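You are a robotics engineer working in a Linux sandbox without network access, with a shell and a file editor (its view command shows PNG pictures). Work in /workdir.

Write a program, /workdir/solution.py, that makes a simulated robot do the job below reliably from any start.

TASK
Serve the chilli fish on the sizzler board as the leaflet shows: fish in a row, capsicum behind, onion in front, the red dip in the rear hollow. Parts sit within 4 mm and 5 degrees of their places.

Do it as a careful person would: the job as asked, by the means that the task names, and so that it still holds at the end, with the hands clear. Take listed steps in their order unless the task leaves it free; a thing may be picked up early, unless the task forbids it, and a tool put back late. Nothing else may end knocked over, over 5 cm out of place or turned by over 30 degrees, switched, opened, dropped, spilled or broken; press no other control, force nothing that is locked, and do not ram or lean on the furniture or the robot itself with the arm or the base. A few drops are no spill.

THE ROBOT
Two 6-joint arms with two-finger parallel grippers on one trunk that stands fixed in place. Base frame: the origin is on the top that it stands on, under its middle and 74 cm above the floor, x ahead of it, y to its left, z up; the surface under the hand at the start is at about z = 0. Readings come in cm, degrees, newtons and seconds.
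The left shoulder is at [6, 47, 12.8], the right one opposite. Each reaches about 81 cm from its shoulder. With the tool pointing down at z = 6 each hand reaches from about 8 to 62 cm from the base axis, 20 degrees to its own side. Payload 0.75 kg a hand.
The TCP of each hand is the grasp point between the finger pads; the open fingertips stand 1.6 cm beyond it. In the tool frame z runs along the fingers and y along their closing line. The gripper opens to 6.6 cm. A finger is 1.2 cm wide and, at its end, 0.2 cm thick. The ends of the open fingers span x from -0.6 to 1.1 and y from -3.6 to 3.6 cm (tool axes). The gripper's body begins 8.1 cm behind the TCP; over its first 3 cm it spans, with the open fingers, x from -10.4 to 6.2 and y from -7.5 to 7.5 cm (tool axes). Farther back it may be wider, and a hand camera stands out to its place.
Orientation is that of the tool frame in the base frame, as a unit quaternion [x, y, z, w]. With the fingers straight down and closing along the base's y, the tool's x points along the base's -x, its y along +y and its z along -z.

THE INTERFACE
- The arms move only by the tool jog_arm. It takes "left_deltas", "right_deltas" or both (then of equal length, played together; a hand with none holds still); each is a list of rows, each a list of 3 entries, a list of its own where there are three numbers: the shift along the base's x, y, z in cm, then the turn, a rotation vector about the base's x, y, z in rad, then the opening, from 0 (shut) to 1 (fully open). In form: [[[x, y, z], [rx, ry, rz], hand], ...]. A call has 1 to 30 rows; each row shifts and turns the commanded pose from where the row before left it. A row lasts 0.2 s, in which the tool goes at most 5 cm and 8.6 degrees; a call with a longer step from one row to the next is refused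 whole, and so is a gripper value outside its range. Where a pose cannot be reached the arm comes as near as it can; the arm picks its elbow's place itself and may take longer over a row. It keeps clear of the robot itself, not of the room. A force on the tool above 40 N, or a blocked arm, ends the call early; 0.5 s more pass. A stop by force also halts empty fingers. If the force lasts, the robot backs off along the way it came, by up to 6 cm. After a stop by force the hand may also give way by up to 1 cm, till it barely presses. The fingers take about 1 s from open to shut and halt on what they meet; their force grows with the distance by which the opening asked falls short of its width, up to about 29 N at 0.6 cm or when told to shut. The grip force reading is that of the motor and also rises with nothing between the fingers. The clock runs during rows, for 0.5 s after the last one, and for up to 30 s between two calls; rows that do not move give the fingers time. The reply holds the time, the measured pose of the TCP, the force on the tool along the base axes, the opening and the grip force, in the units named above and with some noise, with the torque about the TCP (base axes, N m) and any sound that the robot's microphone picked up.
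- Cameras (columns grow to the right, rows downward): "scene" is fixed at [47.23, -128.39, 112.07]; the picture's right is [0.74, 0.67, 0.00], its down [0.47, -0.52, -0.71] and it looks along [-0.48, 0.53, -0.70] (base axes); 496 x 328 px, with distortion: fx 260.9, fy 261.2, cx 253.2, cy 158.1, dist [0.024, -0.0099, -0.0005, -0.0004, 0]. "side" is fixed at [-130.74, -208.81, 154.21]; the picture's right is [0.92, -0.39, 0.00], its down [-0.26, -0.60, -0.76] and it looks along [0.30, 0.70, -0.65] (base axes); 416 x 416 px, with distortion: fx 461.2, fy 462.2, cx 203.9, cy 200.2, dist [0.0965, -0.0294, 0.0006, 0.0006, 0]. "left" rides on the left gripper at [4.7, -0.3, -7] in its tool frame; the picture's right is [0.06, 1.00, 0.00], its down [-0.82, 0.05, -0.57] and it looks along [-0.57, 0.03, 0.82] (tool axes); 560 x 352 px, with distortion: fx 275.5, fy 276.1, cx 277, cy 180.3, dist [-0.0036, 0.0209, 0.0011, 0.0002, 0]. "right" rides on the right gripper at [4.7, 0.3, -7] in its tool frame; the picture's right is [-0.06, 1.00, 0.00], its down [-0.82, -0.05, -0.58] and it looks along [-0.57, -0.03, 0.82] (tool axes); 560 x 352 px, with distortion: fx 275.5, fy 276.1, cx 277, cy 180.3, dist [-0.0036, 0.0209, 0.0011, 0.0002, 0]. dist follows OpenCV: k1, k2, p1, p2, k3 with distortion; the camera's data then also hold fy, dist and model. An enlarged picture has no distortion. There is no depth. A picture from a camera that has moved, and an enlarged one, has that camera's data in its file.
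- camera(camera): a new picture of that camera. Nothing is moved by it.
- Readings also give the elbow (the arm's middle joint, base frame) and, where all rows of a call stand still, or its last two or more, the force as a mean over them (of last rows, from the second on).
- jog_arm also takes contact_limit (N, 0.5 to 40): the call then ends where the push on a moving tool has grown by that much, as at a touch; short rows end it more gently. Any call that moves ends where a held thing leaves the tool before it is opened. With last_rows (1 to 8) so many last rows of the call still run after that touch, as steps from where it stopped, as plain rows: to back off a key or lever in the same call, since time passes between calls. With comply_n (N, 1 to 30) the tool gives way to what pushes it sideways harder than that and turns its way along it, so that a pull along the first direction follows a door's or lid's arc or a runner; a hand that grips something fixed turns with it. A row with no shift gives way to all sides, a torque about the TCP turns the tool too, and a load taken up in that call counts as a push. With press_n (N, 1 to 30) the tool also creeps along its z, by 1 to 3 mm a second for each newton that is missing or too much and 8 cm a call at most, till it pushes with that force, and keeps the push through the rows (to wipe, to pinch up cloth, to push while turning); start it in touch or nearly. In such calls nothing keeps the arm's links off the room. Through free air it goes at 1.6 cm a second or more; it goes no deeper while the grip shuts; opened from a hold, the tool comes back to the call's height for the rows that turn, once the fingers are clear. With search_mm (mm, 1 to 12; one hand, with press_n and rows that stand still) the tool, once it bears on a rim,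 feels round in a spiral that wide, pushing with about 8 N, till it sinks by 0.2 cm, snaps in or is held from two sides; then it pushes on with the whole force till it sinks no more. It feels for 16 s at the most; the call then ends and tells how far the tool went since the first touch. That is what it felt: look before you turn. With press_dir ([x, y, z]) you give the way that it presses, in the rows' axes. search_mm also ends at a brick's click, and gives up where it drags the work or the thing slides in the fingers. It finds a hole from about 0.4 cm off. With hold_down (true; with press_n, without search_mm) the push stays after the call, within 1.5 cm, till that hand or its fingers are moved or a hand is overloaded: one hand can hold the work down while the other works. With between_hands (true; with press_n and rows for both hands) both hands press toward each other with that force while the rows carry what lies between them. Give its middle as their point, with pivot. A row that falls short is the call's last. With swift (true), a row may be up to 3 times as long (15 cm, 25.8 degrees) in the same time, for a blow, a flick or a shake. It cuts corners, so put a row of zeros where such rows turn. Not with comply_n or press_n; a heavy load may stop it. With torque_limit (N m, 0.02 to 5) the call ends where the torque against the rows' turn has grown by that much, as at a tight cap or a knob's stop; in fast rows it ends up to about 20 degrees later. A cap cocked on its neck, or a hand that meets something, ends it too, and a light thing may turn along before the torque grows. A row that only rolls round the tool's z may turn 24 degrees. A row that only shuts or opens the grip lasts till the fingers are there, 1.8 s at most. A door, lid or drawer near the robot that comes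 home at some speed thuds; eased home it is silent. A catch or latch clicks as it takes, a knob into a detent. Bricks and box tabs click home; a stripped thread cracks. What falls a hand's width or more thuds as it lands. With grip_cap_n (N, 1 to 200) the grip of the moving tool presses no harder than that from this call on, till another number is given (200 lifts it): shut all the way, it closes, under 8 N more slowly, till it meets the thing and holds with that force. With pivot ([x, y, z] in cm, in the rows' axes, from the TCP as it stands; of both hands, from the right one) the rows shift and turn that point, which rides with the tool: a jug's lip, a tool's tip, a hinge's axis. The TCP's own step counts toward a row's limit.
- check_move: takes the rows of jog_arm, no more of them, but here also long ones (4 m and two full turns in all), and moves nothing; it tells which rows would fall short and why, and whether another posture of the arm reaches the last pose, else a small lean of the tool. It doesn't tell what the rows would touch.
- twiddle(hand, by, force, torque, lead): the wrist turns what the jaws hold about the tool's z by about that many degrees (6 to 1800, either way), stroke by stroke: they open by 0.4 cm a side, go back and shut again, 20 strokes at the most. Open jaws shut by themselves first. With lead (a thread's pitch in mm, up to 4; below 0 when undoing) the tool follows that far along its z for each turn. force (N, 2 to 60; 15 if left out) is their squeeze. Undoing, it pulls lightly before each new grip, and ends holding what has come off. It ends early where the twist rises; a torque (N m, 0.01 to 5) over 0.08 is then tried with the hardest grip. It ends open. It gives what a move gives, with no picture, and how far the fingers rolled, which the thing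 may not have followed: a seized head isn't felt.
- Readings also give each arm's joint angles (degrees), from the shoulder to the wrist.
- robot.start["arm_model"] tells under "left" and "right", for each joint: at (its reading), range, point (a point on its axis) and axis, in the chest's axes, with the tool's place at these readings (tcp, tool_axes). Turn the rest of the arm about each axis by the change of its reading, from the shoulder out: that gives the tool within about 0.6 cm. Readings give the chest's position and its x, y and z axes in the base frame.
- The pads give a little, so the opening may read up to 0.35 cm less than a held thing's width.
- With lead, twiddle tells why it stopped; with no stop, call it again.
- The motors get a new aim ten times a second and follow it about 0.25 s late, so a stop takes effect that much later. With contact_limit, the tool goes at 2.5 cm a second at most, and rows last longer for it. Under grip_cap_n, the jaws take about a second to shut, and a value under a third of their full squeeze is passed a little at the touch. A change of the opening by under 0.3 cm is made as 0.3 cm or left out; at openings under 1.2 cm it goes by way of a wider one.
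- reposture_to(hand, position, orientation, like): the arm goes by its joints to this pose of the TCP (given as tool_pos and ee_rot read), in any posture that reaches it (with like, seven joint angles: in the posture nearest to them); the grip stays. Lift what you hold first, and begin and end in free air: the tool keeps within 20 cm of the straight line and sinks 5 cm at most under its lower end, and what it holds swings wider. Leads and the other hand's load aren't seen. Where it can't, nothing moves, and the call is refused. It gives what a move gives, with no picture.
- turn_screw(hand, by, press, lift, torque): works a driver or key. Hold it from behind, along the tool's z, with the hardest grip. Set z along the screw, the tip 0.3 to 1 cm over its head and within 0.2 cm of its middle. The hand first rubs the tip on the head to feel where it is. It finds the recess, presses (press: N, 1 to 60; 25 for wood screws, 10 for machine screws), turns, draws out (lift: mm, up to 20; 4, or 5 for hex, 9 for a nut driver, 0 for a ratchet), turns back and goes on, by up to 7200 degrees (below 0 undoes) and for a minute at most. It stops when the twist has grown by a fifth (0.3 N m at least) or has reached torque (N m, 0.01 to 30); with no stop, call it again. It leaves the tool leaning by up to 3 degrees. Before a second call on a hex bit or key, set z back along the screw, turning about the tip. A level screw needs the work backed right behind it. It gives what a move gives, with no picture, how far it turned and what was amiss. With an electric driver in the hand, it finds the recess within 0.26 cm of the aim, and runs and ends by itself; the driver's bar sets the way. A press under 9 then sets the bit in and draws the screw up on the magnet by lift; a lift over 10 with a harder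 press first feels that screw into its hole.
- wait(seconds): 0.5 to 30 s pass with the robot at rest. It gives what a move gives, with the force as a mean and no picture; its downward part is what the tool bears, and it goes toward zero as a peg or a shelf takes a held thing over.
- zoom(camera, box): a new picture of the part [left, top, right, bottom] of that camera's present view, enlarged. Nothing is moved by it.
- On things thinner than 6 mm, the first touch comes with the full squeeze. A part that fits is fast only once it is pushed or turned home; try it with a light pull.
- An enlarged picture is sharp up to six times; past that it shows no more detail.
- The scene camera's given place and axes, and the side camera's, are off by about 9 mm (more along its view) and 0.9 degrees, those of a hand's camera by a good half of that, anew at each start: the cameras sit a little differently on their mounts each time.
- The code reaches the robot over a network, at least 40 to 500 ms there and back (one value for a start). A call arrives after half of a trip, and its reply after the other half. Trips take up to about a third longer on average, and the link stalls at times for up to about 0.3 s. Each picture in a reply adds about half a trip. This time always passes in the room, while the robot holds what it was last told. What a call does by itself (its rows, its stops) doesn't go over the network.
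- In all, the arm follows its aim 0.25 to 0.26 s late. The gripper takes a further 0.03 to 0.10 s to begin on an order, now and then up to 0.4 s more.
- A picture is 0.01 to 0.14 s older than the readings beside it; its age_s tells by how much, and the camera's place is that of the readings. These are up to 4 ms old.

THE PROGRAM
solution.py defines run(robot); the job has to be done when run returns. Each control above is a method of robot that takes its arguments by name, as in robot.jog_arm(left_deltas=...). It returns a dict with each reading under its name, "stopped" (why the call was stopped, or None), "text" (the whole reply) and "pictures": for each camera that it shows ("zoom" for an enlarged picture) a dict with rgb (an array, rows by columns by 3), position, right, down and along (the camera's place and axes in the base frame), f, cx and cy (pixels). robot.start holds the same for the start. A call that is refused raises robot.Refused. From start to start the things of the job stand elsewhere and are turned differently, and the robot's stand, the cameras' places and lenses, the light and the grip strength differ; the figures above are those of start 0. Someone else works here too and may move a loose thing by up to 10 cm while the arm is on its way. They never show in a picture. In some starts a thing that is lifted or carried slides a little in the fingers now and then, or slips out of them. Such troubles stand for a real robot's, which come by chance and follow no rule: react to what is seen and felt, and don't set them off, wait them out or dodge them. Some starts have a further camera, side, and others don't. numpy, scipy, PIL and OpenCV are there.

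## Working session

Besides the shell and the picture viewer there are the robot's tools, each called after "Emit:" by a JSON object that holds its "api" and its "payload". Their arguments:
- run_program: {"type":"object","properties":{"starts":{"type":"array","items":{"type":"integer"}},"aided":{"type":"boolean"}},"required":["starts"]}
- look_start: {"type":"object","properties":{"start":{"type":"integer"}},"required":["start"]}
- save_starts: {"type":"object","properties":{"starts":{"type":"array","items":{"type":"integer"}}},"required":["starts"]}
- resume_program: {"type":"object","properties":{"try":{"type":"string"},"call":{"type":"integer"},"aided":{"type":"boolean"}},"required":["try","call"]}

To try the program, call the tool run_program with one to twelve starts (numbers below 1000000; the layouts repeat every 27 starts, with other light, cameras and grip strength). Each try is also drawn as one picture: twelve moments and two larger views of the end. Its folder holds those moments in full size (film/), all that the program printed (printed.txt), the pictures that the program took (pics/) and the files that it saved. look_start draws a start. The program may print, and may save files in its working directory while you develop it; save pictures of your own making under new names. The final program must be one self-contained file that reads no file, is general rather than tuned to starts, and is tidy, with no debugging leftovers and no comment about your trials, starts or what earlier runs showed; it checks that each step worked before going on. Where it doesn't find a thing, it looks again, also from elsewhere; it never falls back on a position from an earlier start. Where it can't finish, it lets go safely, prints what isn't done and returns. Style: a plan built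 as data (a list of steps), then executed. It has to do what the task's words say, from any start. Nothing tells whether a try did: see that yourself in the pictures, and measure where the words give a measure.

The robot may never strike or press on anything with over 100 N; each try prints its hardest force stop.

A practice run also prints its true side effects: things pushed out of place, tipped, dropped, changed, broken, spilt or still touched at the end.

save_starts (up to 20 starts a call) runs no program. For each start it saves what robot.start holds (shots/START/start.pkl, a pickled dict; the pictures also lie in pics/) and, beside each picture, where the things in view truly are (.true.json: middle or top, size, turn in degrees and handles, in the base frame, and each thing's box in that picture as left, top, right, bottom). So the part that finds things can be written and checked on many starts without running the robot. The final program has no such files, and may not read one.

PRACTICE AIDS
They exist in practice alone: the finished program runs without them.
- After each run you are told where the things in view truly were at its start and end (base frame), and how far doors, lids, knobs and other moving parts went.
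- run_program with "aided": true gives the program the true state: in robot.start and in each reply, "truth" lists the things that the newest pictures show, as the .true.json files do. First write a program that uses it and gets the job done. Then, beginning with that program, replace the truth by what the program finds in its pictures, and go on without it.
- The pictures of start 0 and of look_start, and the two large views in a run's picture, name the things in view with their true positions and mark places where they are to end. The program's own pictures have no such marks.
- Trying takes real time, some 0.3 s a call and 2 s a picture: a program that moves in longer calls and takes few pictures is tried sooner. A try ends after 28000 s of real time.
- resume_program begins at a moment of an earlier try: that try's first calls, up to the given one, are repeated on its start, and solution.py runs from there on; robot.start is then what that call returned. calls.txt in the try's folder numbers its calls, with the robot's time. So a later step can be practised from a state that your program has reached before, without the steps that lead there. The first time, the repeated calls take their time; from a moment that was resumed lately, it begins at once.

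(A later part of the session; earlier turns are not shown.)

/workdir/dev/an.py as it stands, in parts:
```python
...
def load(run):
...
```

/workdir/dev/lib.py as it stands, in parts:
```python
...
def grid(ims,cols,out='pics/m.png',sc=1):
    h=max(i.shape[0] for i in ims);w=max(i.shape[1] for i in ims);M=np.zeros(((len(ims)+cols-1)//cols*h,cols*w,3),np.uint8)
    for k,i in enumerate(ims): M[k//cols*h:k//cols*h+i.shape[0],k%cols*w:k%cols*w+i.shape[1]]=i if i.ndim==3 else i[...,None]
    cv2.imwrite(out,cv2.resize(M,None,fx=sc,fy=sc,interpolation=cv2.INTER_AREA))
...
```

```bash
cd /workdir; cat src/10_geom.py src/20_arm.py
```

```text
import collections
import copy

import cv2
import numpy as np
from scipy import ndimage
from scipy.spatial import ConvexHull, cKDTree
from scipy.spatial.transform import Rotation


# ------------------------------------------------------------------ geometry
# Poses are 4 x 4 matrices in cm; yaws are in degrees.

UP = np.array([0.0, 0.0, 1.0])
DOWN = np.diag([-1.0, 1.0, -1.0])


def turn(rotvec):
    return cv2.Rodrigues(np.asarray(rotvec, float))[0]


def rotvec_of(matrix):
    return Rotation.from_matrix(matrix[:3, :3]).as_rotvec()


def pose(position=(0, 0, 0), rotation=np.eye(3)):
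    result = np.eye(4)
    result[:3, :3], result[:3, 3] = rotation, position
    return result


def flat(x=0.0, y=0.0, z=0.0, yaw=0.0):
    """The pose of something that stands level."""
    return pose((x, y, z), turn(UP * np.radians(yaw)))


def nudge(step):
    """The pose for a shift and a rotation vector (rad), six numbers in all."""
    return pose(step[:3], turn(step[3:]))


def inverse(frame):
    return pose(-frame[:3, :3].T @ frame[:3, 3], frame[:3, :3].T)


def place(frame, points):
    return np.asarray(points, float) @ frame[:3, :3].T + frame[:3, 3]


def moved(frame, shift):
    return pose(frame[:3, 3] + shift, frame[:3, :3])


def shifted(frame, step):
    """A pose moved by a shift and a rotation vector about its origin, both along the base axes."""
    return pose(frame[:3, 3] + step[:3], turn(step[3:]) @ frame[:3, :3])


def yaw_of(frame):
    return np.degrees(np.arctan2(frame[1, 0] - frame[0, 1], frame[0, 0] + frame[1, 1]))


def tilt_of(frame):
    return np.degrees(np.arccos(np.clip(frame[2, 2], -1, 1)))


def wrap(angle, period=360.0):
    return (angle + period / 2) % period - period / 2


def unit(vectors):
    return vectors / (np.linalg.norm(vectors, axis=-1, keepdims=True) + 1e-12)


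def at_height(points, z):
    return np.c_[points, np.zeros(len(points)) + z]


def tool_pose(position, yaw=0.0, lean=0.0):
    """Fingers down, the camera looking toward yaw; lean tips the fingers that way."""
    return pose(position, turn(UP * np.radians(yaw)) @ turn([0, -np.radians(lean), 0]) @ DOWN)


# ------------------------------------------------------------------ the arms

JOINTS = [0, 1, 3, 4, 5, 6]
DEAD_BAND = np.radians([0.12, 0.95, 0.42, 0.08, 0.12, 0.15])
FULL_GAP = 6.6
STILL = [[0, 0, 0], [0, 0, 0]]


class Trouble(Exception):
    """A step did not work; the message says why."""


def offset(frame, goal):
    """Shift and rotation vector from one pose to another, along the base axes."""
    return np.r_[goal[:3, 3] - frame[:3, 3], cv2.Rodrigues(goal[:3, :3] @ frame[:3, :3].T)[0].ravel()]


def camera_pose(picture):
    axes = np.transpose([picture["right"], picture["down"], picture["along"]])
    return pose(picture["position"], Rotation.from_matrix(axes).as_matrix())


class Arm:
    """One arm. Its joint angles q and its pose are the readings corrected by the calibrated bias."""

    def __init__(self, robot, side):
        self.robot, self.side = robot, side
        self.sign = 1 if side == "left" else -1
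        model = robot.start["arm_model"][side]
        chest = np.array(robot.start["chest position"], float)
        self.rest = np.radians(model["at"])[JOINTS]
        self.range = np.radians(model["range"])[JOINTS]
        self.points = np.array(model["point"])[JOINTS] + chest
        self.axes = unit(np.array(model["axis"], float)[JOINTS])
        self.tool = pose(model["tcp"] + chest, Rotation.from_matrix(np.transpose(model["tool_axes"])).as_matrix())
        self.shoulder = self.points[1]
        self.bias = np.zeros(6)
        self.lag = np.zeros(6)
        self.grip = 1.0
        self.read(robot.start)
        self.given_mount = inverse(self.pose) @ camera_pose(robot.start["pictures"][side])
        self.mount = self.given_mount

    def forward(self, q):
        """The tool's pose, and a point and the axis of each joint."""
        frame, points, axes = np.eye(4), [], []
        for point, axis, angle in zip(self.points, self.axes, q - self.rest):
            points.append(frame[:3, :3] @ point + frame[:3, 3])
            axes.append(frame[:3, :3] @ axis)
            rotation = turn(axis * angle)
            frame = frame @ pose(point - rotation @ point, rotation)
        return frame @ self.tool, np.array(points), np.array(axes)

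    def solve(self, goal, q, margin=0.07):
        """Joint angles for a pose, and whether they reach it clear of the joints' limits."""
        q = np.array(q, float)
        for _ in range(40):
            frame, points, axes = self.forward(q)
            error = offset(frame, goal) * [1, 1, 1, 20, 20, 20]
            if np.abs(error).max() < 1e-3:
                break
            jacobian = np.vstack([np.cross(axes, frame[:3, 3] - points).T, 20 * axes.T])
            step = np.linalg.solve(jacobian.T @ jacobian + 0.05 * np.eye(6), jacobian.T @ error)
            q += step * min(1, 0.3 / np.abs(step).max())
        room = np.minimum(q - self.range[:, 0], self.range[:, 1] - q) - margin * np.array([1, 1, 3, 1, 1, 1])
        return q, room.min() > 0 and np.abs(error).max() < 0.01

    def bearing(self, position):
        return np.degrees(np.arctan2(position[1] - self.shoulder[1], position[0] - self.shoulder[0]))

    def heading(self, frame):
        """The tool's yaw, counted the way round that the wrist can turn."""
        bearing = self.bearing(frame[:3, 3])
        return bearing + wrap(yaw_of(frame @ pose(rotation=DOWN)) - bearing)

    def reaches(self, goal):
        bearing = self.bearing(goal[:3, 3])
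        roll = self.sign * (self.heading(goal) - bearing)
        return self.solve(goal, np.radians([-self.sign * bearing, 20, 80, 0, 80, roll]), 0.12)[1]

    def read(self, reply):
        side = self.side
        read = pose(reply[side + "_tool_pos"], Rotation.from_quat(reply[side + "_ee_rot"]).as_matrix())
        self.reading = self.solve(read, np.radians(reply[side + "_joint angles"])[JOINTS])[0]
        self.gap = reply[side + "_finger_gap"]
        self.force = np.array(reply[side + "_contact_force"])
        self.reply = reply

    @property
    def q(self):
        return self.reading + self.bias

    @property
    def pose(self):
        return self.forward(self.q)[0]

    def path(self, goal, step):
        """Joint angles along the straight way to a pose, or None if it leaves the arm's reach."""
        ends = self.pose, goal
        spots = [frame[:3, 3] for frame in ends]
        yaws = [self.heading(frame) for frame in ends]
        leans = [rotvec_of(frame[:3, :3] @ tool_pose(UP, yaw)[:3, :3].T) for frame, yaw in zip(ends, yaws)]
        angle = abs(yaws[1] - yaws[0]) + np.degrees(np.linalg.norm(leans[1] - leans[0]))
        count = int(np.ceil(max(np.linalg.norm(spots[1] - spots[0]) / step, angle / min(6.0, 4 * step), 1)))
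        q, result = self.q, []
        for share in np.arange(1, count + 1) / count:
            spot, yaw, lean = (a + share * (b - a) for a, b in (spots, yaws, leans))
            q, reached = self.solve(pose(spot, turn(lean) @ tool_pose(UP, yaw)[:3, :3]), q, 0.01)
            if not reached:
                return None
            result.append(q)
        return result

    def send(self, rows, **options):
        reply = self.robot.jog_arm(**{self.side + "_deltas": rows}, **options)
        self.read(reply)
        return reply["stopped"]

    def follow(self, path, **options):
        """Plays a joint path, leading each joint by its friction. Tells why it was stopped, if it was."""
        before, lag = self.reading, self.lag
        aim, rows = before + lag, []
        for q in np.array(path) - self.bias:
            push = np.clip((q - before) / np.radians(0.08), -1, 1)
            lag = lag + np.abs(push) * (np.sign(push) * DEAD_BAND - lag)
            step = offset(self.forward(aim)[0], self.forward(q + lag)[0])
            pieces = int(max(np.linalg.norm(step[:3]) / 4.8, np.linalg.norm(step[3:]) / 0.145)) + 1
            rows += [[list(step[:3] / pieces), list(step[3:] / pieces), self.grip]] * pieces
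            aim, before = q + lag, q
        rows.append(STILL + [self.grip])
        stopped = None
        while rows and not stopped:
            stopped = self.send(rows[:30], **options)
            rows = rows[30:]
        self.lag = np.zeros(6) if stopped else np.clip(aim - self.reading, -DEAD_BAND, DEAD_BAND)
        return stopped

    def go(self, goal, step=3.0, within=None, tries=6):
        """Moves straight to a pose, by step cm a row; with within, goes on till it is that near."""
        for _ in range(tries):
            path = self.path(goal, step)
            if path is None:
                raise Trouble("a pose is out of the %s arm's reach" % self.side)
            stopped = self.follow(path)
            if stopped:
                raise Trouble("the %s arm was stopped (%s)" % (self.side, stopped))
            if within is None or np.abs(offset(self.pose, goal) * [1, 1, 1, 8, 8, 8]).max() < within:
                return

    def set_gap(self, gap, **options):
        self.grip = float(np.clip(gap / FULL_GAP, 0, 1))
        self.send([STILL + [self.grip]] * 2, **options)

    def look(self):
        return View(self.robot.camera(camera=self.side)["pictures"][self.side], self)
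```

```bash
cd /workdir; cat src/30_view.py src/40_shapes.py src/50_calib.py
```

```text
# ------------------------------------------------------------------ pictures

# One shut finger in the tool frame: up its outer edge, the tip's corners, up its inner edge.
FINGER = np.array([[1.595, 1.715, -2.027], [0.916, 0.1, 1.473], [0.916, 0, 1.473],
                   [-0.073, 0, 1.473], [-2.318, 0.626, -4.527]])
KNUCKLE = np.array([[2.3, 0.15, -3.85], [2.3, 9.0, -3.85], [0.5, 9.0, -5.5], [0.5, 0.15, -5.5]])
TIP = np.array([0.42, 0.0, 1.55])


def finger_points(points, gap, side):
    return (points + [0, gap / 2, 0]) * [1, side, 1]


def ramp(values, low, high):
    return np.clip((values - low) / (high - low), 0, 1)


def sample(image, pixels, outside=None):
    options = {"mode": "nearest"} if outside is None else {"cval": outside}
    return ndimage.map_coordinates(image, [pixels[..., 1], pixels[..., 0]], order=1, **options)


class View:
    """A hand camera's picture without distortion, with the camera's place and colour maps."""

    def __init__(self, picture, arm):
        self.arm, self.gap = arm, arm.gap
        self.focal, self.centre = picture["f"], np.array([picture["cx"], picture["cy"]])
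        lens = np.array([[self.focal, 0, self.centre[0]], [0, picture.get("fy", self.focal), self.centre[1]], [0, 0, 1]])
        ideal = lens.copy()
        ideal[1, 1] = self.focal
        self.size = picture["rgb"].shape[1::-1]
        maps = cv2.initUndistortRectifyMap(lens, np.array(picture.get("dist", [0] * 5), float), None, ideal,
                                           self.size, cv2.CV_32FC1)
        rgb = cv2.remap(np.ascontiguousarray(picture["rgb"]), *maps, cv2.INTER_LINEAR, borderMode=cv2.BORDER_REPLICATE)
        self.rgb = cv2.GaussianBlur(rgb.astype(np.float32), (0, 0), 0.8)
        red, green, blue = np.log(self.rgb + 8).transpose(2, 0, 1)
        self.warm = red - blue                                  # follows the colour of the light
        self.pink = red - green + 0.6 * (blue - green)          # hardly depends on it
        self.light = green
        self.reading = arm.solve(camera_pose(picture) @ inverse(arm.given_mount), arm.reading)[0]
        self.maps = {}
        self.update()

    def update(self):
        """Takes up the arm's present calibration."""
        self.tool = self.arm.forward(self.reading + self.arm.bias)[0]
        self.frame = self.tool @ self.arm.mount
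        mask = np.zeros(self.size[::-1], np.uint8)
        for side in (1, -1):
            edge = self.project(place(self.tool, finger_points(FINGER, self.gap, side)))
            outline = [edge[1] + 9 * (edge[0] - edge[1]), *edge[1:4], edge[3] + 9 * (edge[4] - edge[3])]
            cv2.fillPoly(mask, [np.int32(outline)], 1)
            cv2.fillPoly(mask, [np.int32(self.project(place(self.tool, finger_points(KNUCKLE, self.gap, side))))], 1)
        self.hidden = cv2.dilate(mask, np.ones((7, 7), np.uint8)).astype(np.float32)

    @property
    def eye(self):
        return self.frame[:3, 3]

    def local(self, points):
        return (points - self.eye) @ self.frame[:3, :3]

    def project(self, points):
        local = self.local(points)
        return local[..., :2] / np.maximum(local[..., 2:], 0.5) * self.focal + self.centre

    def ground(self, pixels, z):
        """Where the rays through pixels meet the level z."""
        flat_rays = (np.asarray(pixels, float) - self.centre) / self.focal
        rays = flat_rays @ self.frame[:3, :2].T + self.frame[:3, 2]
        return self.eye + rays * ((z - self.eye[2]) / np.minimum(rays[..., 2:], -0.02))

    def sees(self, points):
        return sample(self.hidden, self.project(points), 1) < 0.5

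    def slope(self, points, normals):
        """How fast the pixels of points move along their normals as the points move."""
        local = self.local(points)
        depth = np.maximum(local[:, 2:], 0.5)
        rates = np.c_[normals, -(normals * local[:, :2]).sum(1, keepdims=True) / depth] * self.focal / depth
        return rates @ self.frame[:3, :3].T

    def normals(self, points, tangents):
        """Unit vectors in the picture across an edge: outward, for an outline that runs anticlockwise."""
        along = unit(self.project(points + 0.01 * tangents) - self.project(points))
        return np.c_[-along[:, 1], along[:, 0]]

    def colour(self, name):
        if name not in self.maps:
            self.maps[name] = COLOURS[name](self).astype(np.float32)
        return self.maps[name]


def wood_map(view):
    """Warmer than the table top, which is what the palest part of a picture shows."""
    lit = (view.hidden < 0.5) & (view.light > np.log(50)) & (view.light < np.log(245)) & (np.abs(view.pink) < 0.2)
    pale = np.clip(np.percentile(view.warm[lit], 12), 0.1, 0.5) if lit.sum() > 500 else 0.3
    return ramp(view.warm, pale, pale + 0.45) * ramp(view.pink, -0.3, -0.15)


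COLOURS = {
    "wood": wood_map,
    "dark": lambda view: ramp(-view.rgb.max(2), -140, 0) * 1.5,
}


def find_edges(view, field, points, normals, reach, blocked=None):
    """Seeks where a map falls off along the normals. Gives which points are in view, which were found, and where."""
    pixels = view.project(points)
    steps = np.arange(-reach - 1, reach + 1.01, 0.5)
    lines = pixels[:, None] + steps[:, None] * normals[:, None]
    covered = sample(view.hidden if blocked is None else blocked, lines, 1) > 0.05
    fall = -np.gradient(sample(field, lines), axis=1) * 2
    fall[ndimage.maximum_filter1d(covered, 3, axis=1)] = 0
    best = (fall * (1 - 0.5 * np.abs(steps) / (reach + 1))).argmax(1)
    rows = np.arange(len(best))
    peak = fall[rows, best]
    weights = np.clip(fall - 0.5 * peak[:, None], 0, None) * (np.abs(steps - steps[best, None]) < 3)
    shift = (weights * steps).sum(1) / (weights.sum(1) + 1e-9)
    near_cover = ndimage.maximum_filter1d(covered, 7, axis=1)
    visible = ~near_cover[:, len(steps) // 2]
    found = (peak > 0.06) & ~near_cover[rows, best] & (best > 0) & (best < len(steps) - 1)
    return visible, found, pixels + shift[:, None] * normals


def robust_step(jacobian, errors, scale, prior_errors, prior_sigma):
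    """One Gauss-Newton step that discounts pixel errors beyond scale and keeps near a prior."""
    weights = 1 / (1 + (errors / scale) ** 2) / max(scale, 1.5) ** 2
    stiffness = 1 / np.asarray(prior_sigma, float) ** 2
    normal = jacobian.T @ (jacobian * weights[:, None]) + np.diag(stiffness)
    return -np.linalg.solve(normal, jacobian.T @ (weights * errors) + stiffness * prior_errors)


# ------------------------------------------------------------------ shapes

def rounded_box(length, width, radius, spacing=0.5):
    """Points round a rounded rectangle, anticlockwise, and their tangents."""
    angles = np.linspace(0, np.pi / 2, 10)
    corners = [np.array([x * (length / 2 - radius), y * (width / 2 - radius)])
               + radius * np.c_[np.cos(angles + k * np.pi / 2), np.sin(angles + k * np.pi / 2)]
               for k, (x, y) in enumerate(((1, 1), (-1, 1), (-1, -1), (1, -1)))]
    return resample(np.vstack(corners), spacing)


def resample(polygon, spacing):
    closed = np.vstack([polygon, polygon[:1]])
    way = np.r_[0, np.cumsum(np.linalg.norm(np.diff(closed, axis=0), axis=1))]
    marks = np.arange(spacing / 2, way[-1], spacing)
    before, points, after = (np.transpose([np.interp((marks + shift) % way[-1], way, axis) for axis in closed.T])
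                             for shift in (-0.1, 0, 0.1))
    return points, unit(after - before)


class Board:
    """Origin under its middle; x to the diner's right, y to the rear."""
    name = "board"
    length, width, height = 36.6, 22.0, 2.0
    rim, tangents = rounded_box(length, width, 1.3)

    def outline(self, view, frame):
        outward = np.c_[self.tangents[:, 1], -self.tangents[:, 0]]
        facing = ((place(inverse(frame), view.eye)[:2] - self.rim) * outward).sum(1) > 0
        points = at_height(self.rim, np.where(facing, 0, self.height))
        return [("wood", points, view.normals(place(frame, points), at_height(self.tangents, 0) @ frame[:3, :3].T))]


BOARD = Board()
Match = collections.namedtuple("Match", "points normals pixels expected")


def match_outline(shape, view, frame, reach, blocked=None):
    """Pairs the outline of a shape at a pose with the edges that a view shows near it."""
    parts, expected = [], 0
    for colour, points, normals in shape.outline(view, frame):
        visible, found, pixels = find_edges(view, view.colour(colour), place(frame, points), normals, reach, blocked)
        parts.append((points[found], normals[found], pixels[found]))
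        expected += visible.sum()
    return Match(*(np.concatenate(part) for part in zip(*parts)), expected)


class Plan:
    """A map of the table seen from above, pieced together from views."""
    cell = 0.4
    xs, ys = np.arange(4, 68, cell), np.arange(-72, 76, cell)

    def __init__(self, views, colour, z):
        grid = np.stack([*np.meshgrid(self.xs, self.ys), np.full((len(self.ys), len(self.xs)), z)], -1)
        total, self.seen = np.zeros(grid.shape[:2]), np.zeros(grid.shape[:2])
        for view in views:
            pixels = view.project(grid)
            weight = (sample(view.hidden, pixels, 1) < 0.5) * np.clip(unit(view.eye - grid)[..., 2] - 0.4, 0, 1) ** 3
            total += weight * sample(view.colour(colour), pixels)
            self.seen += weight
        self.value = total / (self.seen + 1e-9)

    def find_box(self, length, width, yaws):
        """The level pose of the rectangle that the colour fills best, and how well it does."""
        votes = ((self.value - 0.5) * (self.seen > 1e-4)).astype(np.float32)
        half = int(np.hypot(length, width) / 2 / self.cell) + 6
        x, y = np.meshgrid(*[np.arange(-half, half + 1) * self.cell] * 2)
        best = -np.inf, None
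        for yaw in yaws:
            local = np.abs(np.stack([x, y], -1) @ flat(yaw=yaw)[:2, :2]) - [length / 2, width / 2]
            beyond = local.max(-1)
            kernel = np.where(beyond < 0, 1, np.where(beyond < 1.6, -1, 0)).astype(np.float32)
            score = cv2.filter2D(votes, -1, kernel, borderType=cv2.BORDER_CONSTANT) / np.abs(kernel).sum() * 2
            row, column = np.unravel_index(score.argmax(), score.shape)
            if score.max() > best[0]:
                best = score.max(), flat(self.xs[column], self.ys[row], 0, yaw)
        return best[1], best[0]


# ------------------------------------------------------------------ calibration

def finger_edges(gap):
    points, tangents = [], []
    for side in (1, -1):
        corners = finger_points(FINGER, gap, side)
        for start, count, low, high in ((0, 20, 0, 0.96), (2, 6, 0.2, 0.8), (3, 24, 0.03, 1)):
            edge = corners[start + 1] - corners[start]
            points.append(corners[start] + np.linspace(low, high, count)[:, None] * edge)
            tangents.append(np.tile(edge * side, (count, 1)))
    return np.vstack(points), np.vstack(tangents)


def calibrate_mount(arm, views):
    """Finds how the camera sits on the hand from the fingers' edges. Tells what share of them fit."""
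    points, tangents = finger_edges(views[0].gap)
    dark = np.min([view.colour("dark") for view in views], axis=0)
    view, nothing = copy.copy(views[0]), np.zeros_like(dark)
    view.frame = arm.given_mount
    normals, soft = view.normals(points, tangents), cv2.GaussianBlur(dark, (0, 0), 2)
    grid = np.arange(-1.2, 1.21, 0.15)
    shifts = np.stack(np.meshgrid(grid, grid, 1.4 * grid), -1).reshape(-1, 3)
    pixels = view.project(points - shifts[:, None])
    contrast = (sample(soft, pixels - 4 * normals) - sample(soft, pixels + 4 * normals)).sum(1)
    view.frame = moved(view.frame, shifts[contrast.argmax()])
    for reach in (8, 5, 3, 3):
        normals = view.normals(points, tangents)
        visible, found, pixels = find_edges(view, dark, points, normals, reach, nothing)
        for _ in range(3):
            errors = ((view.project(points) - pixels) * normals).sum(1)[found]
            slope = view.slope(points, normals)[found]
            jacobian = -np.c_[slope, np.cross(points[found] - view.eye, slope)]
            step = robust_step(jacobian / 0.5, errors / 0.5, reach / 2, offset(arm.given_mount, view.frame),
                               [0.45] * 3 + [0.007] * 3)
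            view.frame = shifted(view.frame, step)
    arm.mount = view.frame
    return (np.abs(errors) < 1).sum() / max(visible.sum(), 1)


def calibrate_joints(views, board):
    """Fits the arms' joint biases and the board's pose to the board's outline in all views."""
    arms = list({view.arm.side: view.arm for view in views}.values())
    sigma = np.r_[np.tile(np.radians([1.2, 0.7, 0.7, 3, 2, 4]), len(arms)), 5, 5, 0.3]
    for reach in (24, 24, 16, 10, 6, 4, 3):
        matches = [match_outline(BOARD, view, board, reach) for view in views]
        for _ in range(3):
            blocks, errors = [], []
            for view, match in zip(views, matches):
                points = place(board, match.points)
                slope = view.slope(points, match.normals)
                _, joints, axes = view.arm.forward(view.reading + view.arm.bias)
                block = np.zeros((len(points), len(sigma)))
                column = 6 * arms.index(view.arm)
                block[:, column:column + 6] = -(np.cross(axes, points[:, None] - joints) * slope[:, None]).sum(2)
                block[:, -3:] = np.c_[slope[:, :2], np.cross(points - board[:3, 3], slope)[:, 2]]
                blocks.append(block)
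                errors.append(((view.project(points) - match.pixels) * match.normals).sum(1))
            prior = np.r_[np.concatenate([arm.bias for arm in arms]), 0, 0, 0]
            step = robust_step(np.vstack(blocks), np.concatenate(errors), max(reach / 4, 1.0), prior, sigma)
            for arm, change in zip(arms, step[:-3].reshape(-1, 6)):
                arm.bias = arm.bias + change
            board = shifted(board, np.r_[step[-3:-1], 0, 0, 0, step[-1]])
            for view in views:
                view.update()
    shares = [(np.abs(error) < 2).sum() / max(match.expected, 1) for error, match in zip(errors, matches)]
    return board, shares
```

```bash
cd /workdir; cat dev/mk.sh dev/log.py dev/exp.py dev/lib.py dev/mont.py; sed -n '/^def main/,$p' solution.py
```

```text
#!/bin/bash
cd /workdir; cat src/[1-8]*.py dev/log.py dev/exp.py - > solution.py; python3 -m py_compile solution.py
import pickle, time
class Logged:
    def __init__(s,robot):
        s._r=robot;s.start=robot.start;s.Refused=robot.Refused;s.log=[];s.tag=None
        s._add('start',{},robot.start)
    def _add(s,n,kw,o):
        c={k:v for k,v in o.items() if k!='pictures'}
        c['pictures']={k:{a:b for a,b in p.items() if a!='rgb'} for k,p in o.get('pictures',{}).items()}
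        s.log.append(dict(call=n,kw=kw,out=c,tag=s.tag))
    def __getattr__(s,n):
        f=getattr(s._r,n)
        def g(**kw):
            o=f(**kw);s._add(n,kw,o);return o
        return g
    def dump(s):
        pickle.dump(s.log,open('log.pkl','wb'))
def note(*a):
    with open('notes.txt','a') as f: print(*a,file=f)
np.set_printoptions(precision=2,suppress=True,linewidth=170)
def truth(reply,name):
    return [t for t in reply['truth'] if name in t['name']]
def run(robot):
    robot=Logged(robot)
    try: main(robot)
    finally: robot.dump()
def park(a): a.go(tool_pose([26,a.sign*40,22],0))
def aimed(a,p,target):
    p=np.array(p,float)
    for k in range(12):
        d=target-p;yaw=np.degrees(np.arctan2(d[1],d[0]))
        lean=np.clip(np.degrees(np.arctan2(np.hypot(*d[:2])+4,-d[2]+7))-28,-12,15)
        g=tool_pose(p,yaw,lean)
        if a.reaches(g): return g
        p[:2]+=unit(a.shoulder[:2]-p[:2])*3
def setup(robot):
    L=Arm(robot,'left');R=Arm(robot,'right');V=[View(robot.start['pictures'][a.side],a) for a in(L,R)]
    robot.tag='survey'
    park(R)
    for a in(L,R):
        for y in(12,32,52):
            g=tool_pose([30 if y<20 else 34,a.sign*y,27],0,-6);a.go(g);V.append(a.look())
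        park(a)
        note(a.side,calibrate_mount(a,[v for v in V if v.arm is a]))
    for v in V: v.update()
    b,sc=Plan(V,'wood',2).find_box(36.6,22,range(-120,-59,3));note(b[:2,3],yaw_of(b),sc)
    robot.tag='calib'
    for a in(L,R):
        for x,y,z in[(-4,36,14),(2,28,24),(10,24,16),(0,10,14),(-14,6,13),(-12,18,25),(-18,24,13)]:
            g=aimed(a,[b[0,3]+x,b[1,3]+a.sign*y,z],b[:3,3]+[0,a.sign*4,2])
            if g is not None: a.go(g);V.append(a.look())
        park(a)
    b,sh=calibrate_joints(V,b);note(b[:2,3],yaw_of(b),np.array(sh),np.degrees(L.bias),np.degrees(R.bias))
    return L,R,b,V
def eye_at(a,t,dist,yaw,lean,off=17):
    R=tool_pose(UP,yaw,lean)[:3,:3];d=R@a.mount[:3,:3]@turn([np.radians(off),0,0])[:,2]
    return pose(np.array(t)-d*dist-R@a.mount[:3,3],R)
import glob,pickle,json,sys,time
for f in sorted(glob.glob('/workdir/src/[1-8]*.py')): exec(compile(open(f).read(),f,'exec'))
np.set_printoptions(precision=2,suppress=True,linewidth=170)
from an import load
class Fake:
    def __init__(s,start): s.start=start
def rgb(p): return dict(p,rgb=cv2.imread(p['file'])[...,::-1].copy())
def mkview(e,arms,h=None):
    h=h or e['kw']['camera'];a=arms[h];a.read(e.get('state',e['out']));P=e['out']['pictures'];v=View(rgb(P.get('zoom') or P[h]),a);v.file=(P.get('zoom') or P[h])['file'];v.tag=e['tag'];return v
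def mkarms(log):
    r=Fake(log[0]['out']);return {h:Arm(r,h) for h in('left','right')}
def img(v,gamma=.8): return (255*(np.clip(v.rgb[...,::-1],0,255)/255)**gamma).astype(np.uint8).copy()
def grid(ims,cols,out='pics/m.png',sc=1):
    h=max(i.shape[0] for i in ims);w=max(i.shape[1] for i in ims);M=np.zeros(((len(ims)+cols-1)//cols*h,cols*w,3),np.uint8)
    for k,i in enumerate(ims): M[k//cols*h:k//cols*h+i.shape[0],k%cols*w:k%cols*w+i.shape[1]]=i if i.ndim==3 else i[...,None]
    cv2.imwrite(out,cv2.resize(M,None,fx=sc,fy=sc,interpolation=cv2.INTER_AREA))
def dots(im,uv,c=(0,255,0),k=1):
    for p in uv:
        if abs(p).max()<5000: cv2.circle(im,(int(round((p[0]+.5)*k-.5)),int(round((p[1]+.5)*k-.5))),1 if k>1 else 0,c,-1)
import sys,cv2,numpy as np
# mont.py out cols scale rot180 files...
out,cols,sc,rot=sys.argv[1],int(sys.argv[2]),float(sys.argv[3]),int(sys.argv[4])
ims=[]
for f in sys.argv[5:]:
    im=cv2.imread(f)
    if rot: im=im[::-1,::-1].copy()
    im=cv2.resize(im,None,fx=sc,fy=sc,interpolation=cv2.INTER_CUBIC if sc>1 else cv2.INTER_AREA)
    cv2.putText(im,f.split('/')[-1][:-4][:28],(3,12),0,0.4,(0,255,255),1)
    ims.append(im)
h=max(i.shape[0] for i in ims);w=max(i.shape[1] for i in ims)
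rows=(len(ims)+cols-1)//cols
M=np.zeros((rows*h,cols*w,3),np.uint8)
for k,i in enumerate(ims):
    M[k//cols*h:k//cols*h+i.shape[0],k%cols*w:k%cols*w+i.shape[1]]=i
cv2.imwrite(out,M)
def main(robot):
    L,R,b,V=setup(robot)
    def orbit(a,tag,t,specs,box=[170,20,390,158]):
        robot.tag=tag
        for yaw,lean,dist in specs:
            g=eye_at(a,t,dist,yaw,lean)
            if g[2,3]<6.5 or not a.reaches(g) or a.path(g,3) is None: note('skip',tag,yaw,lean,g[:3,3]);continue
            a.go(g);a.go(g);robot.zoom(camera=a.side,box=box)
        p=a.pose;a.go(moved(p,UP*3))
    ys=list(range(-115,216,30))
    orbit(R,'fish',[27.4,-24,1.6],[(y,5,16) for y in ys]+[(y-15,40,21) for y in ys[::-1]]+[(y,-18,15) for y in(-90,50,130,200)])
    R.go(tool_pose([36,-26,14],30))
    orbit(R,'capsicum',[46.6,-28.6,.9],[(y,5,16) for y in range(-135,190,40)]+[(y,35,22) for y in range(100,-101,-40)]+[(y,-18,15) for y in(-90,0,90)])
    orbit(R,'onion',[47.5,-14.5,1.3],[(y,5,16) for y in(80,20,-40)])
    orbit(R,'spoon',[47,-23.3,1],[(-90,0,20),(-90,35,26),(0,0,20),(90,0,20),(90,35,26)],[100,0,460,226])
    orbit(R,'spoon',[38,-23.3,1],[(90,35,26),(90,-15,20),(0,0,20),(-90,35,26)],[100,0,460,226])
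    park(R)
    orbit(L,'lime',[28.7,43.4,1.5],[(0,0,17),(40,35,22),(90,40,22),(90,-15,17)])
    orbit(L,'soy',[38,43.3,2],[(90,-15,19),(90,0,19),(90,40,24)])
    orbit(L,'chilli',[47,43.3,2],[(90,40,24),(90,0,19),(140,0,19),(0,0,19)])
    orbit(L,'dish',[26,54.8,2],[(0,0,17),(-30,40,24),(90,40,24),(-90,40,24),(-90,0,18)],[100,0,460,226])
    orbit(L,'dish',[37.3,54.8,1],[(-90,-20,26),(-90,0,26),(0,-15,28),(90,-20,26),(90,0,26),(140,-20,26),(45,0,24)],[100,0,460,226])
    park(L)
    orbit(L,'hollow',[35.7,3.2,2],[(-30,0,20),(-90,-10,22),(-90,30,24),(-130,20,22)],[100,0,460,226])
    orbit(L,'recess',[35,28,2],[(-130,0,20),(90,0,20),(90,30,24),(0,20,22)],[100,0,460,226])
```

```bash
cd /workdir; cat dev/an.py | head -40; cat > dev/b1.py <<'E'
from lib import *
log=load('runs/009_start25')
import collections
by=collections.defaultdict(list)
for e in log:
    if e['call']=='zoom': by[e['tag']].append(e['out']['pictures']['zoom'])
for k,v in by.items(): print(k,len(v),cv2.imread(v[0]['file']).shape,v[0]['f'],v[0]['cx'],v[0]['cy'])
grid([cv2.imread(p['file']) for p in by['fish']],5,sc=.55)
E
python3 dev/b1.py
```

```text
import cv2,json,glob,pickle,numpy as np
from scipy.spatial.transform import Rotation as Rot
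from scipy.ndimage import map_coordinates as mc, gaussian_filter as gf
from scipy.optimize import least_squares
np.set_printoptions(precision=3,suppress=True,linewidth=170)
def load(run):
    log=pickle.load(open(run+'/log.pkl','rb'))
    fs=[f for f in sorted(glob.glob(run+'/pics/*.png'),key=lambda f:int(f.split('/')[-1].split('_')[0])) if not f.split('/')[-1].startswith('000')]
    k=0;last=log[0]['out']
    for e in log[1:]:
        if 'left_tool_pos' in e['out']: last=e['out']
        e['state']=last
        for c,p in e['out']['pictures'].items():
            assert c in fs[k],(c,fs[k]);p['file']=fs[k];k+=1
    for c,p in log[0]['out']['pictures'].items(): p['file']=run+f'/pics/000_{c}.png'
    return log
class Pic:
    def __init__(s,p):
        s.file=p['file'];im=cv2.imread(p['file'])[...,::-1].copy();s.f=p['f'];s.c=np.array([p['cx'],p['cy']])
        if 'dist' in p:
            K=np.array([[p['f'],0,p['cx']],[0,p['fy'],p['cy']],[0,0,1]]);K2=K.copy();K2[1,1]=p['f']
            m=cv2.initUndistortRectifyMap(K,np.array(p['dist'],float),None,K2,im.shape[1::-1],cv2.CV_32FC1)
            im=cv2.remap(im,*m,cv2.INTER_CUBIC,borderMode=cv2.BORDER_REPLICATE)
        s.rgb=im;s.R=Rot.from_matrix(np.array([p['right'],p['down'],p['along']]).T).as_matrix();s.p=np.array(p['position'],float)
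        s.R0=s.R.copy();s.p0=s.p.copy()
    def proj(s,X,R=None,p=None):
        R=s.R if R is None else R;p=s.p if p is None else p
        c=(X-p)@R;return c[...,:2]/c[...,2:]*s.f+s.c
    def back(s,uv,z):
        uv=np.asarray(uv,float);d=np.concatenate([(uv-s.c)/s.f,np.ones(uv.shape[:-1]+(1,))],-1)@s.R.T
        return s.p+d*((z-s.p[2])/d[...,2])[...,None]
def rrect(a,b,r,step=0.4,c=(0,0)):
    P=[];N=[]
    for k,(sx,sy) in enumerate([(1,1),(-1,1),(-1,-1),(1,-1)]):
        for t in np.linspace(0,np.pi/2,8)[1:-1]+k*np.pi/2:
            n=np.array([np.cos(t),np.sin(t)]);P.append(np.array([sx*(a-r),sy*(b-r)])+r*n);N.append(n)
        t=(k+1)*np.pi/2;n=np.round([np.cos(t),np.sin(t)]);s2=[(-1,1),(-1,-1),(1,-1),(1,1)][k]
        A=np.array([sx*(a-r),sy*(b-r)])+r*n;B=np.array([s2[0]*(a-r),s2[1]*(b-r)])+r*n
        m=int(np.linalg.norm(B-A)/step)
        if m:
fish 25 (350, 560, 3) 699.4 272.4 406.4
capsicum 17 (350, 560, 3) 699.4 272.4 406.4
onion 3 (350, 560, 3) 699.4 272.4 406.4
spoon 7 (350, 560, 3) 427.7 275.4 279.2
lime 4 (350, 560, 3) 699.4 272.4 406.4
soy 3 (350, 560, 3) 699.4 272.4 406.4
chilli 4 (350, 560, 3) 699.4 272.4 406.4
dish 12 (350, 560, 3) 427.7 275.4 279.2
hollow 3 (350, 560, 3) 427.7 275.4 279.2
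recess 4 (350, 560, 3) 427.7 275.4 279.2
```

View /workdir/pics/m.png

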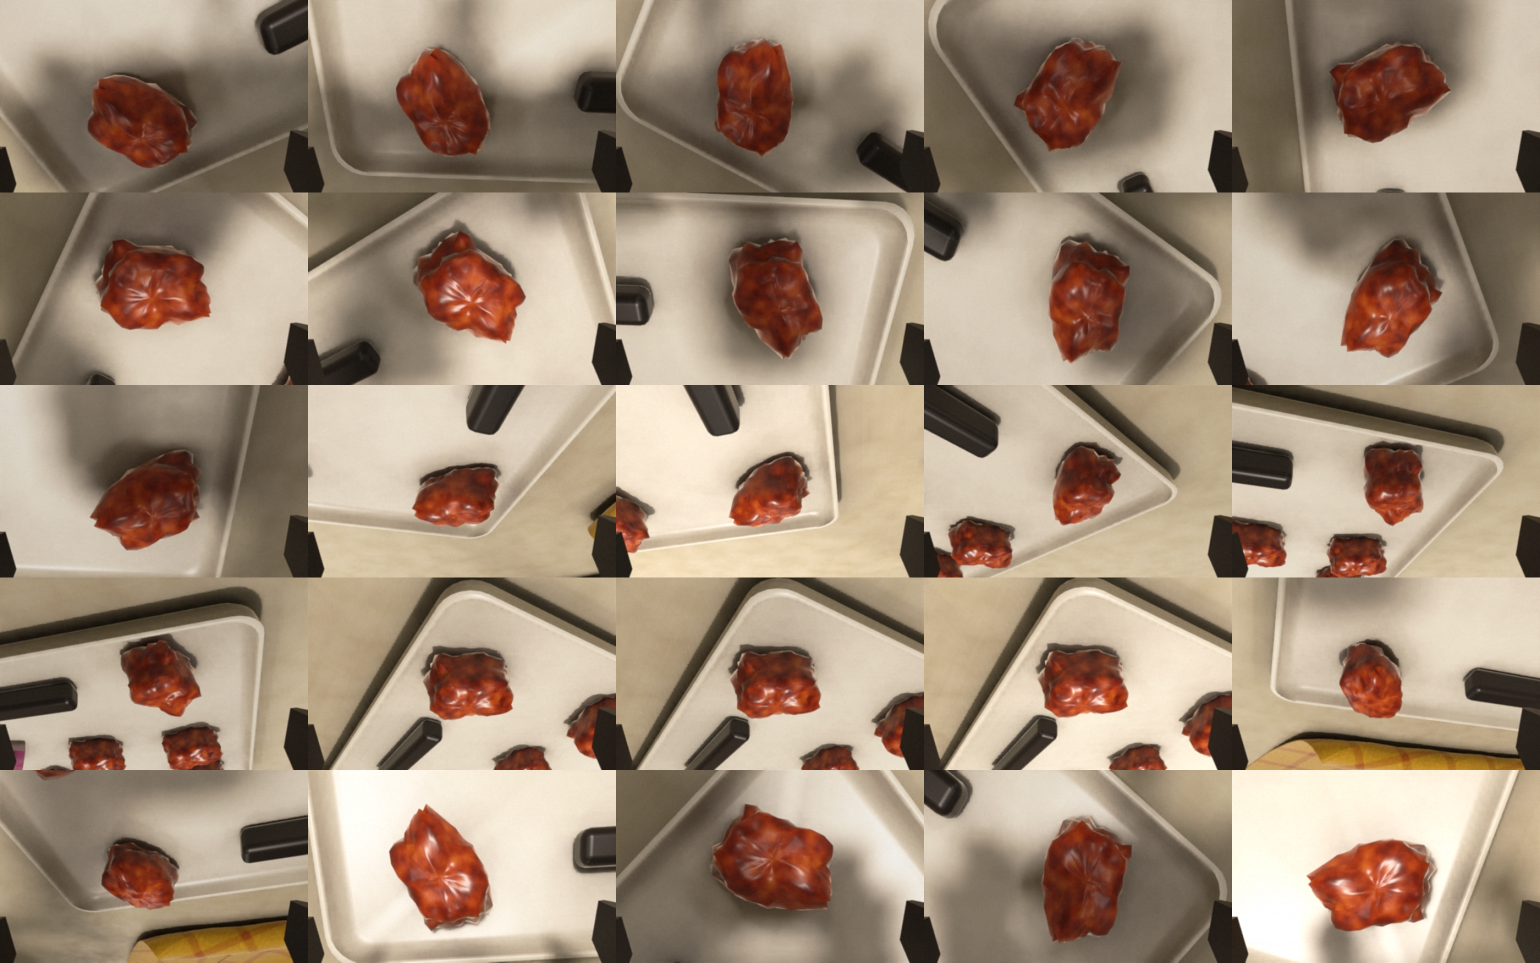

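View /workdir/pics/leaflet.png

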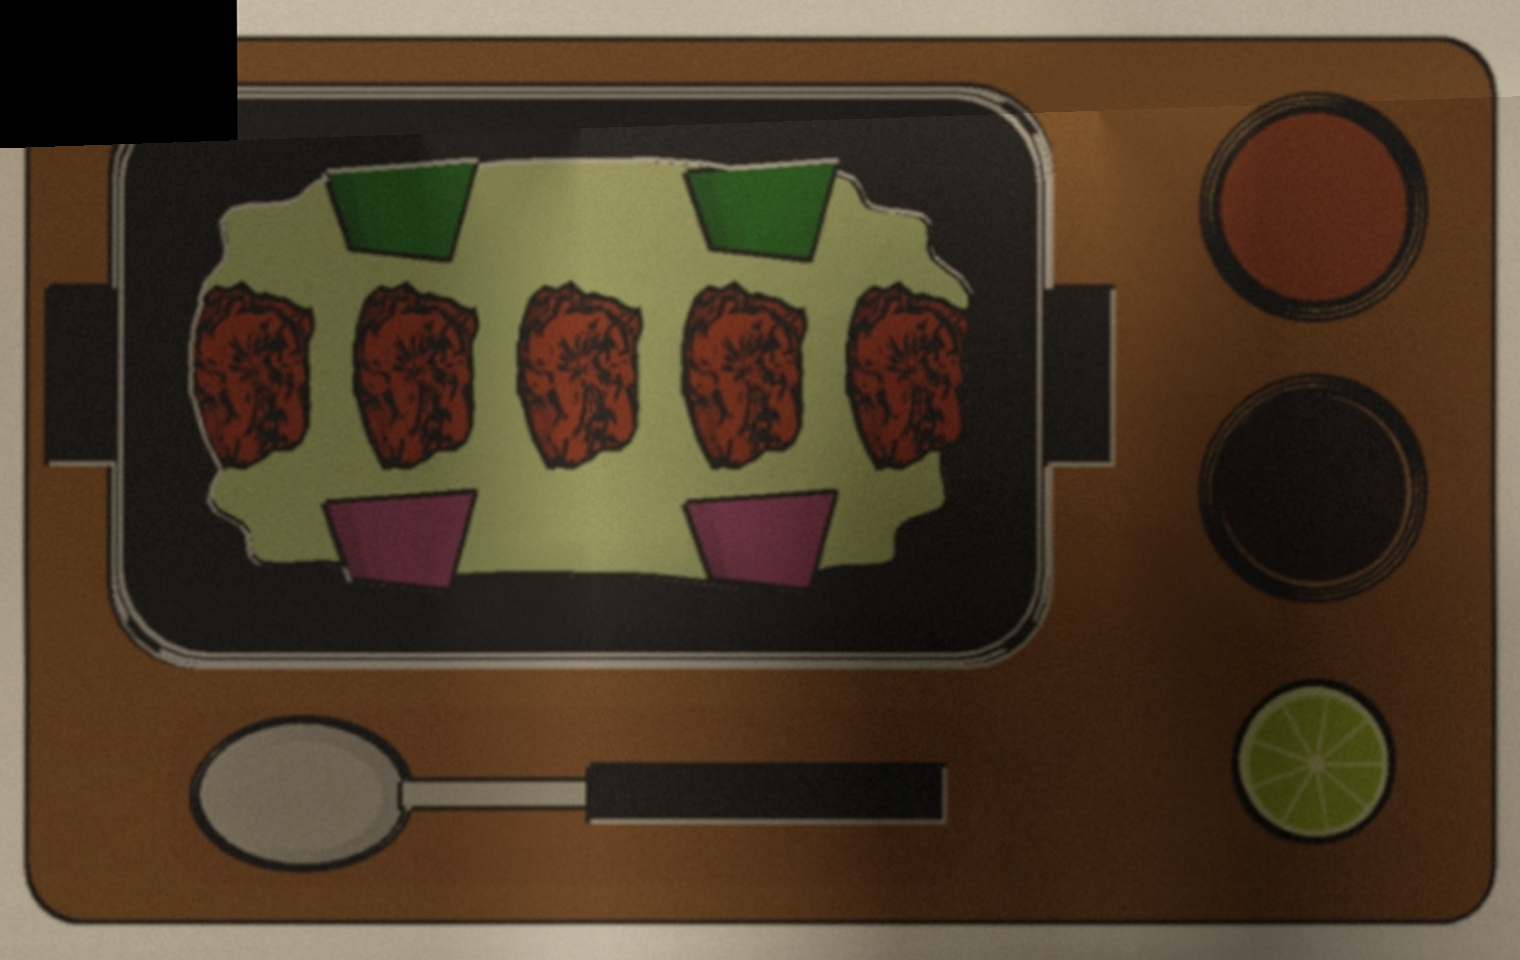

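```bash
cd /workdir; cat > dev/b1.py <<'E'
from lib import *
log=load('runs/009_start25')
import collections
by=collections.defaultdict(list)
for e in log:
    if e['call']=='zoom': by[e['tag']].append(e['out']['pictures']['zoom'])
R=lambda *ts:[cv2.imread(p['file']) for t in ts for p in by[t]]
grid(R('capsicum','onion'),5,'pics/m1.png',sc=.55)
grid(R('spoon','lime','soy','chilli'),5,'pics/m2.png',sc=.55)
grid(R('dish','hollow','recess'),4,'pics/m3.png',sc=.65)
E
python3 dev/b1.py
```

```text
(no output)
```

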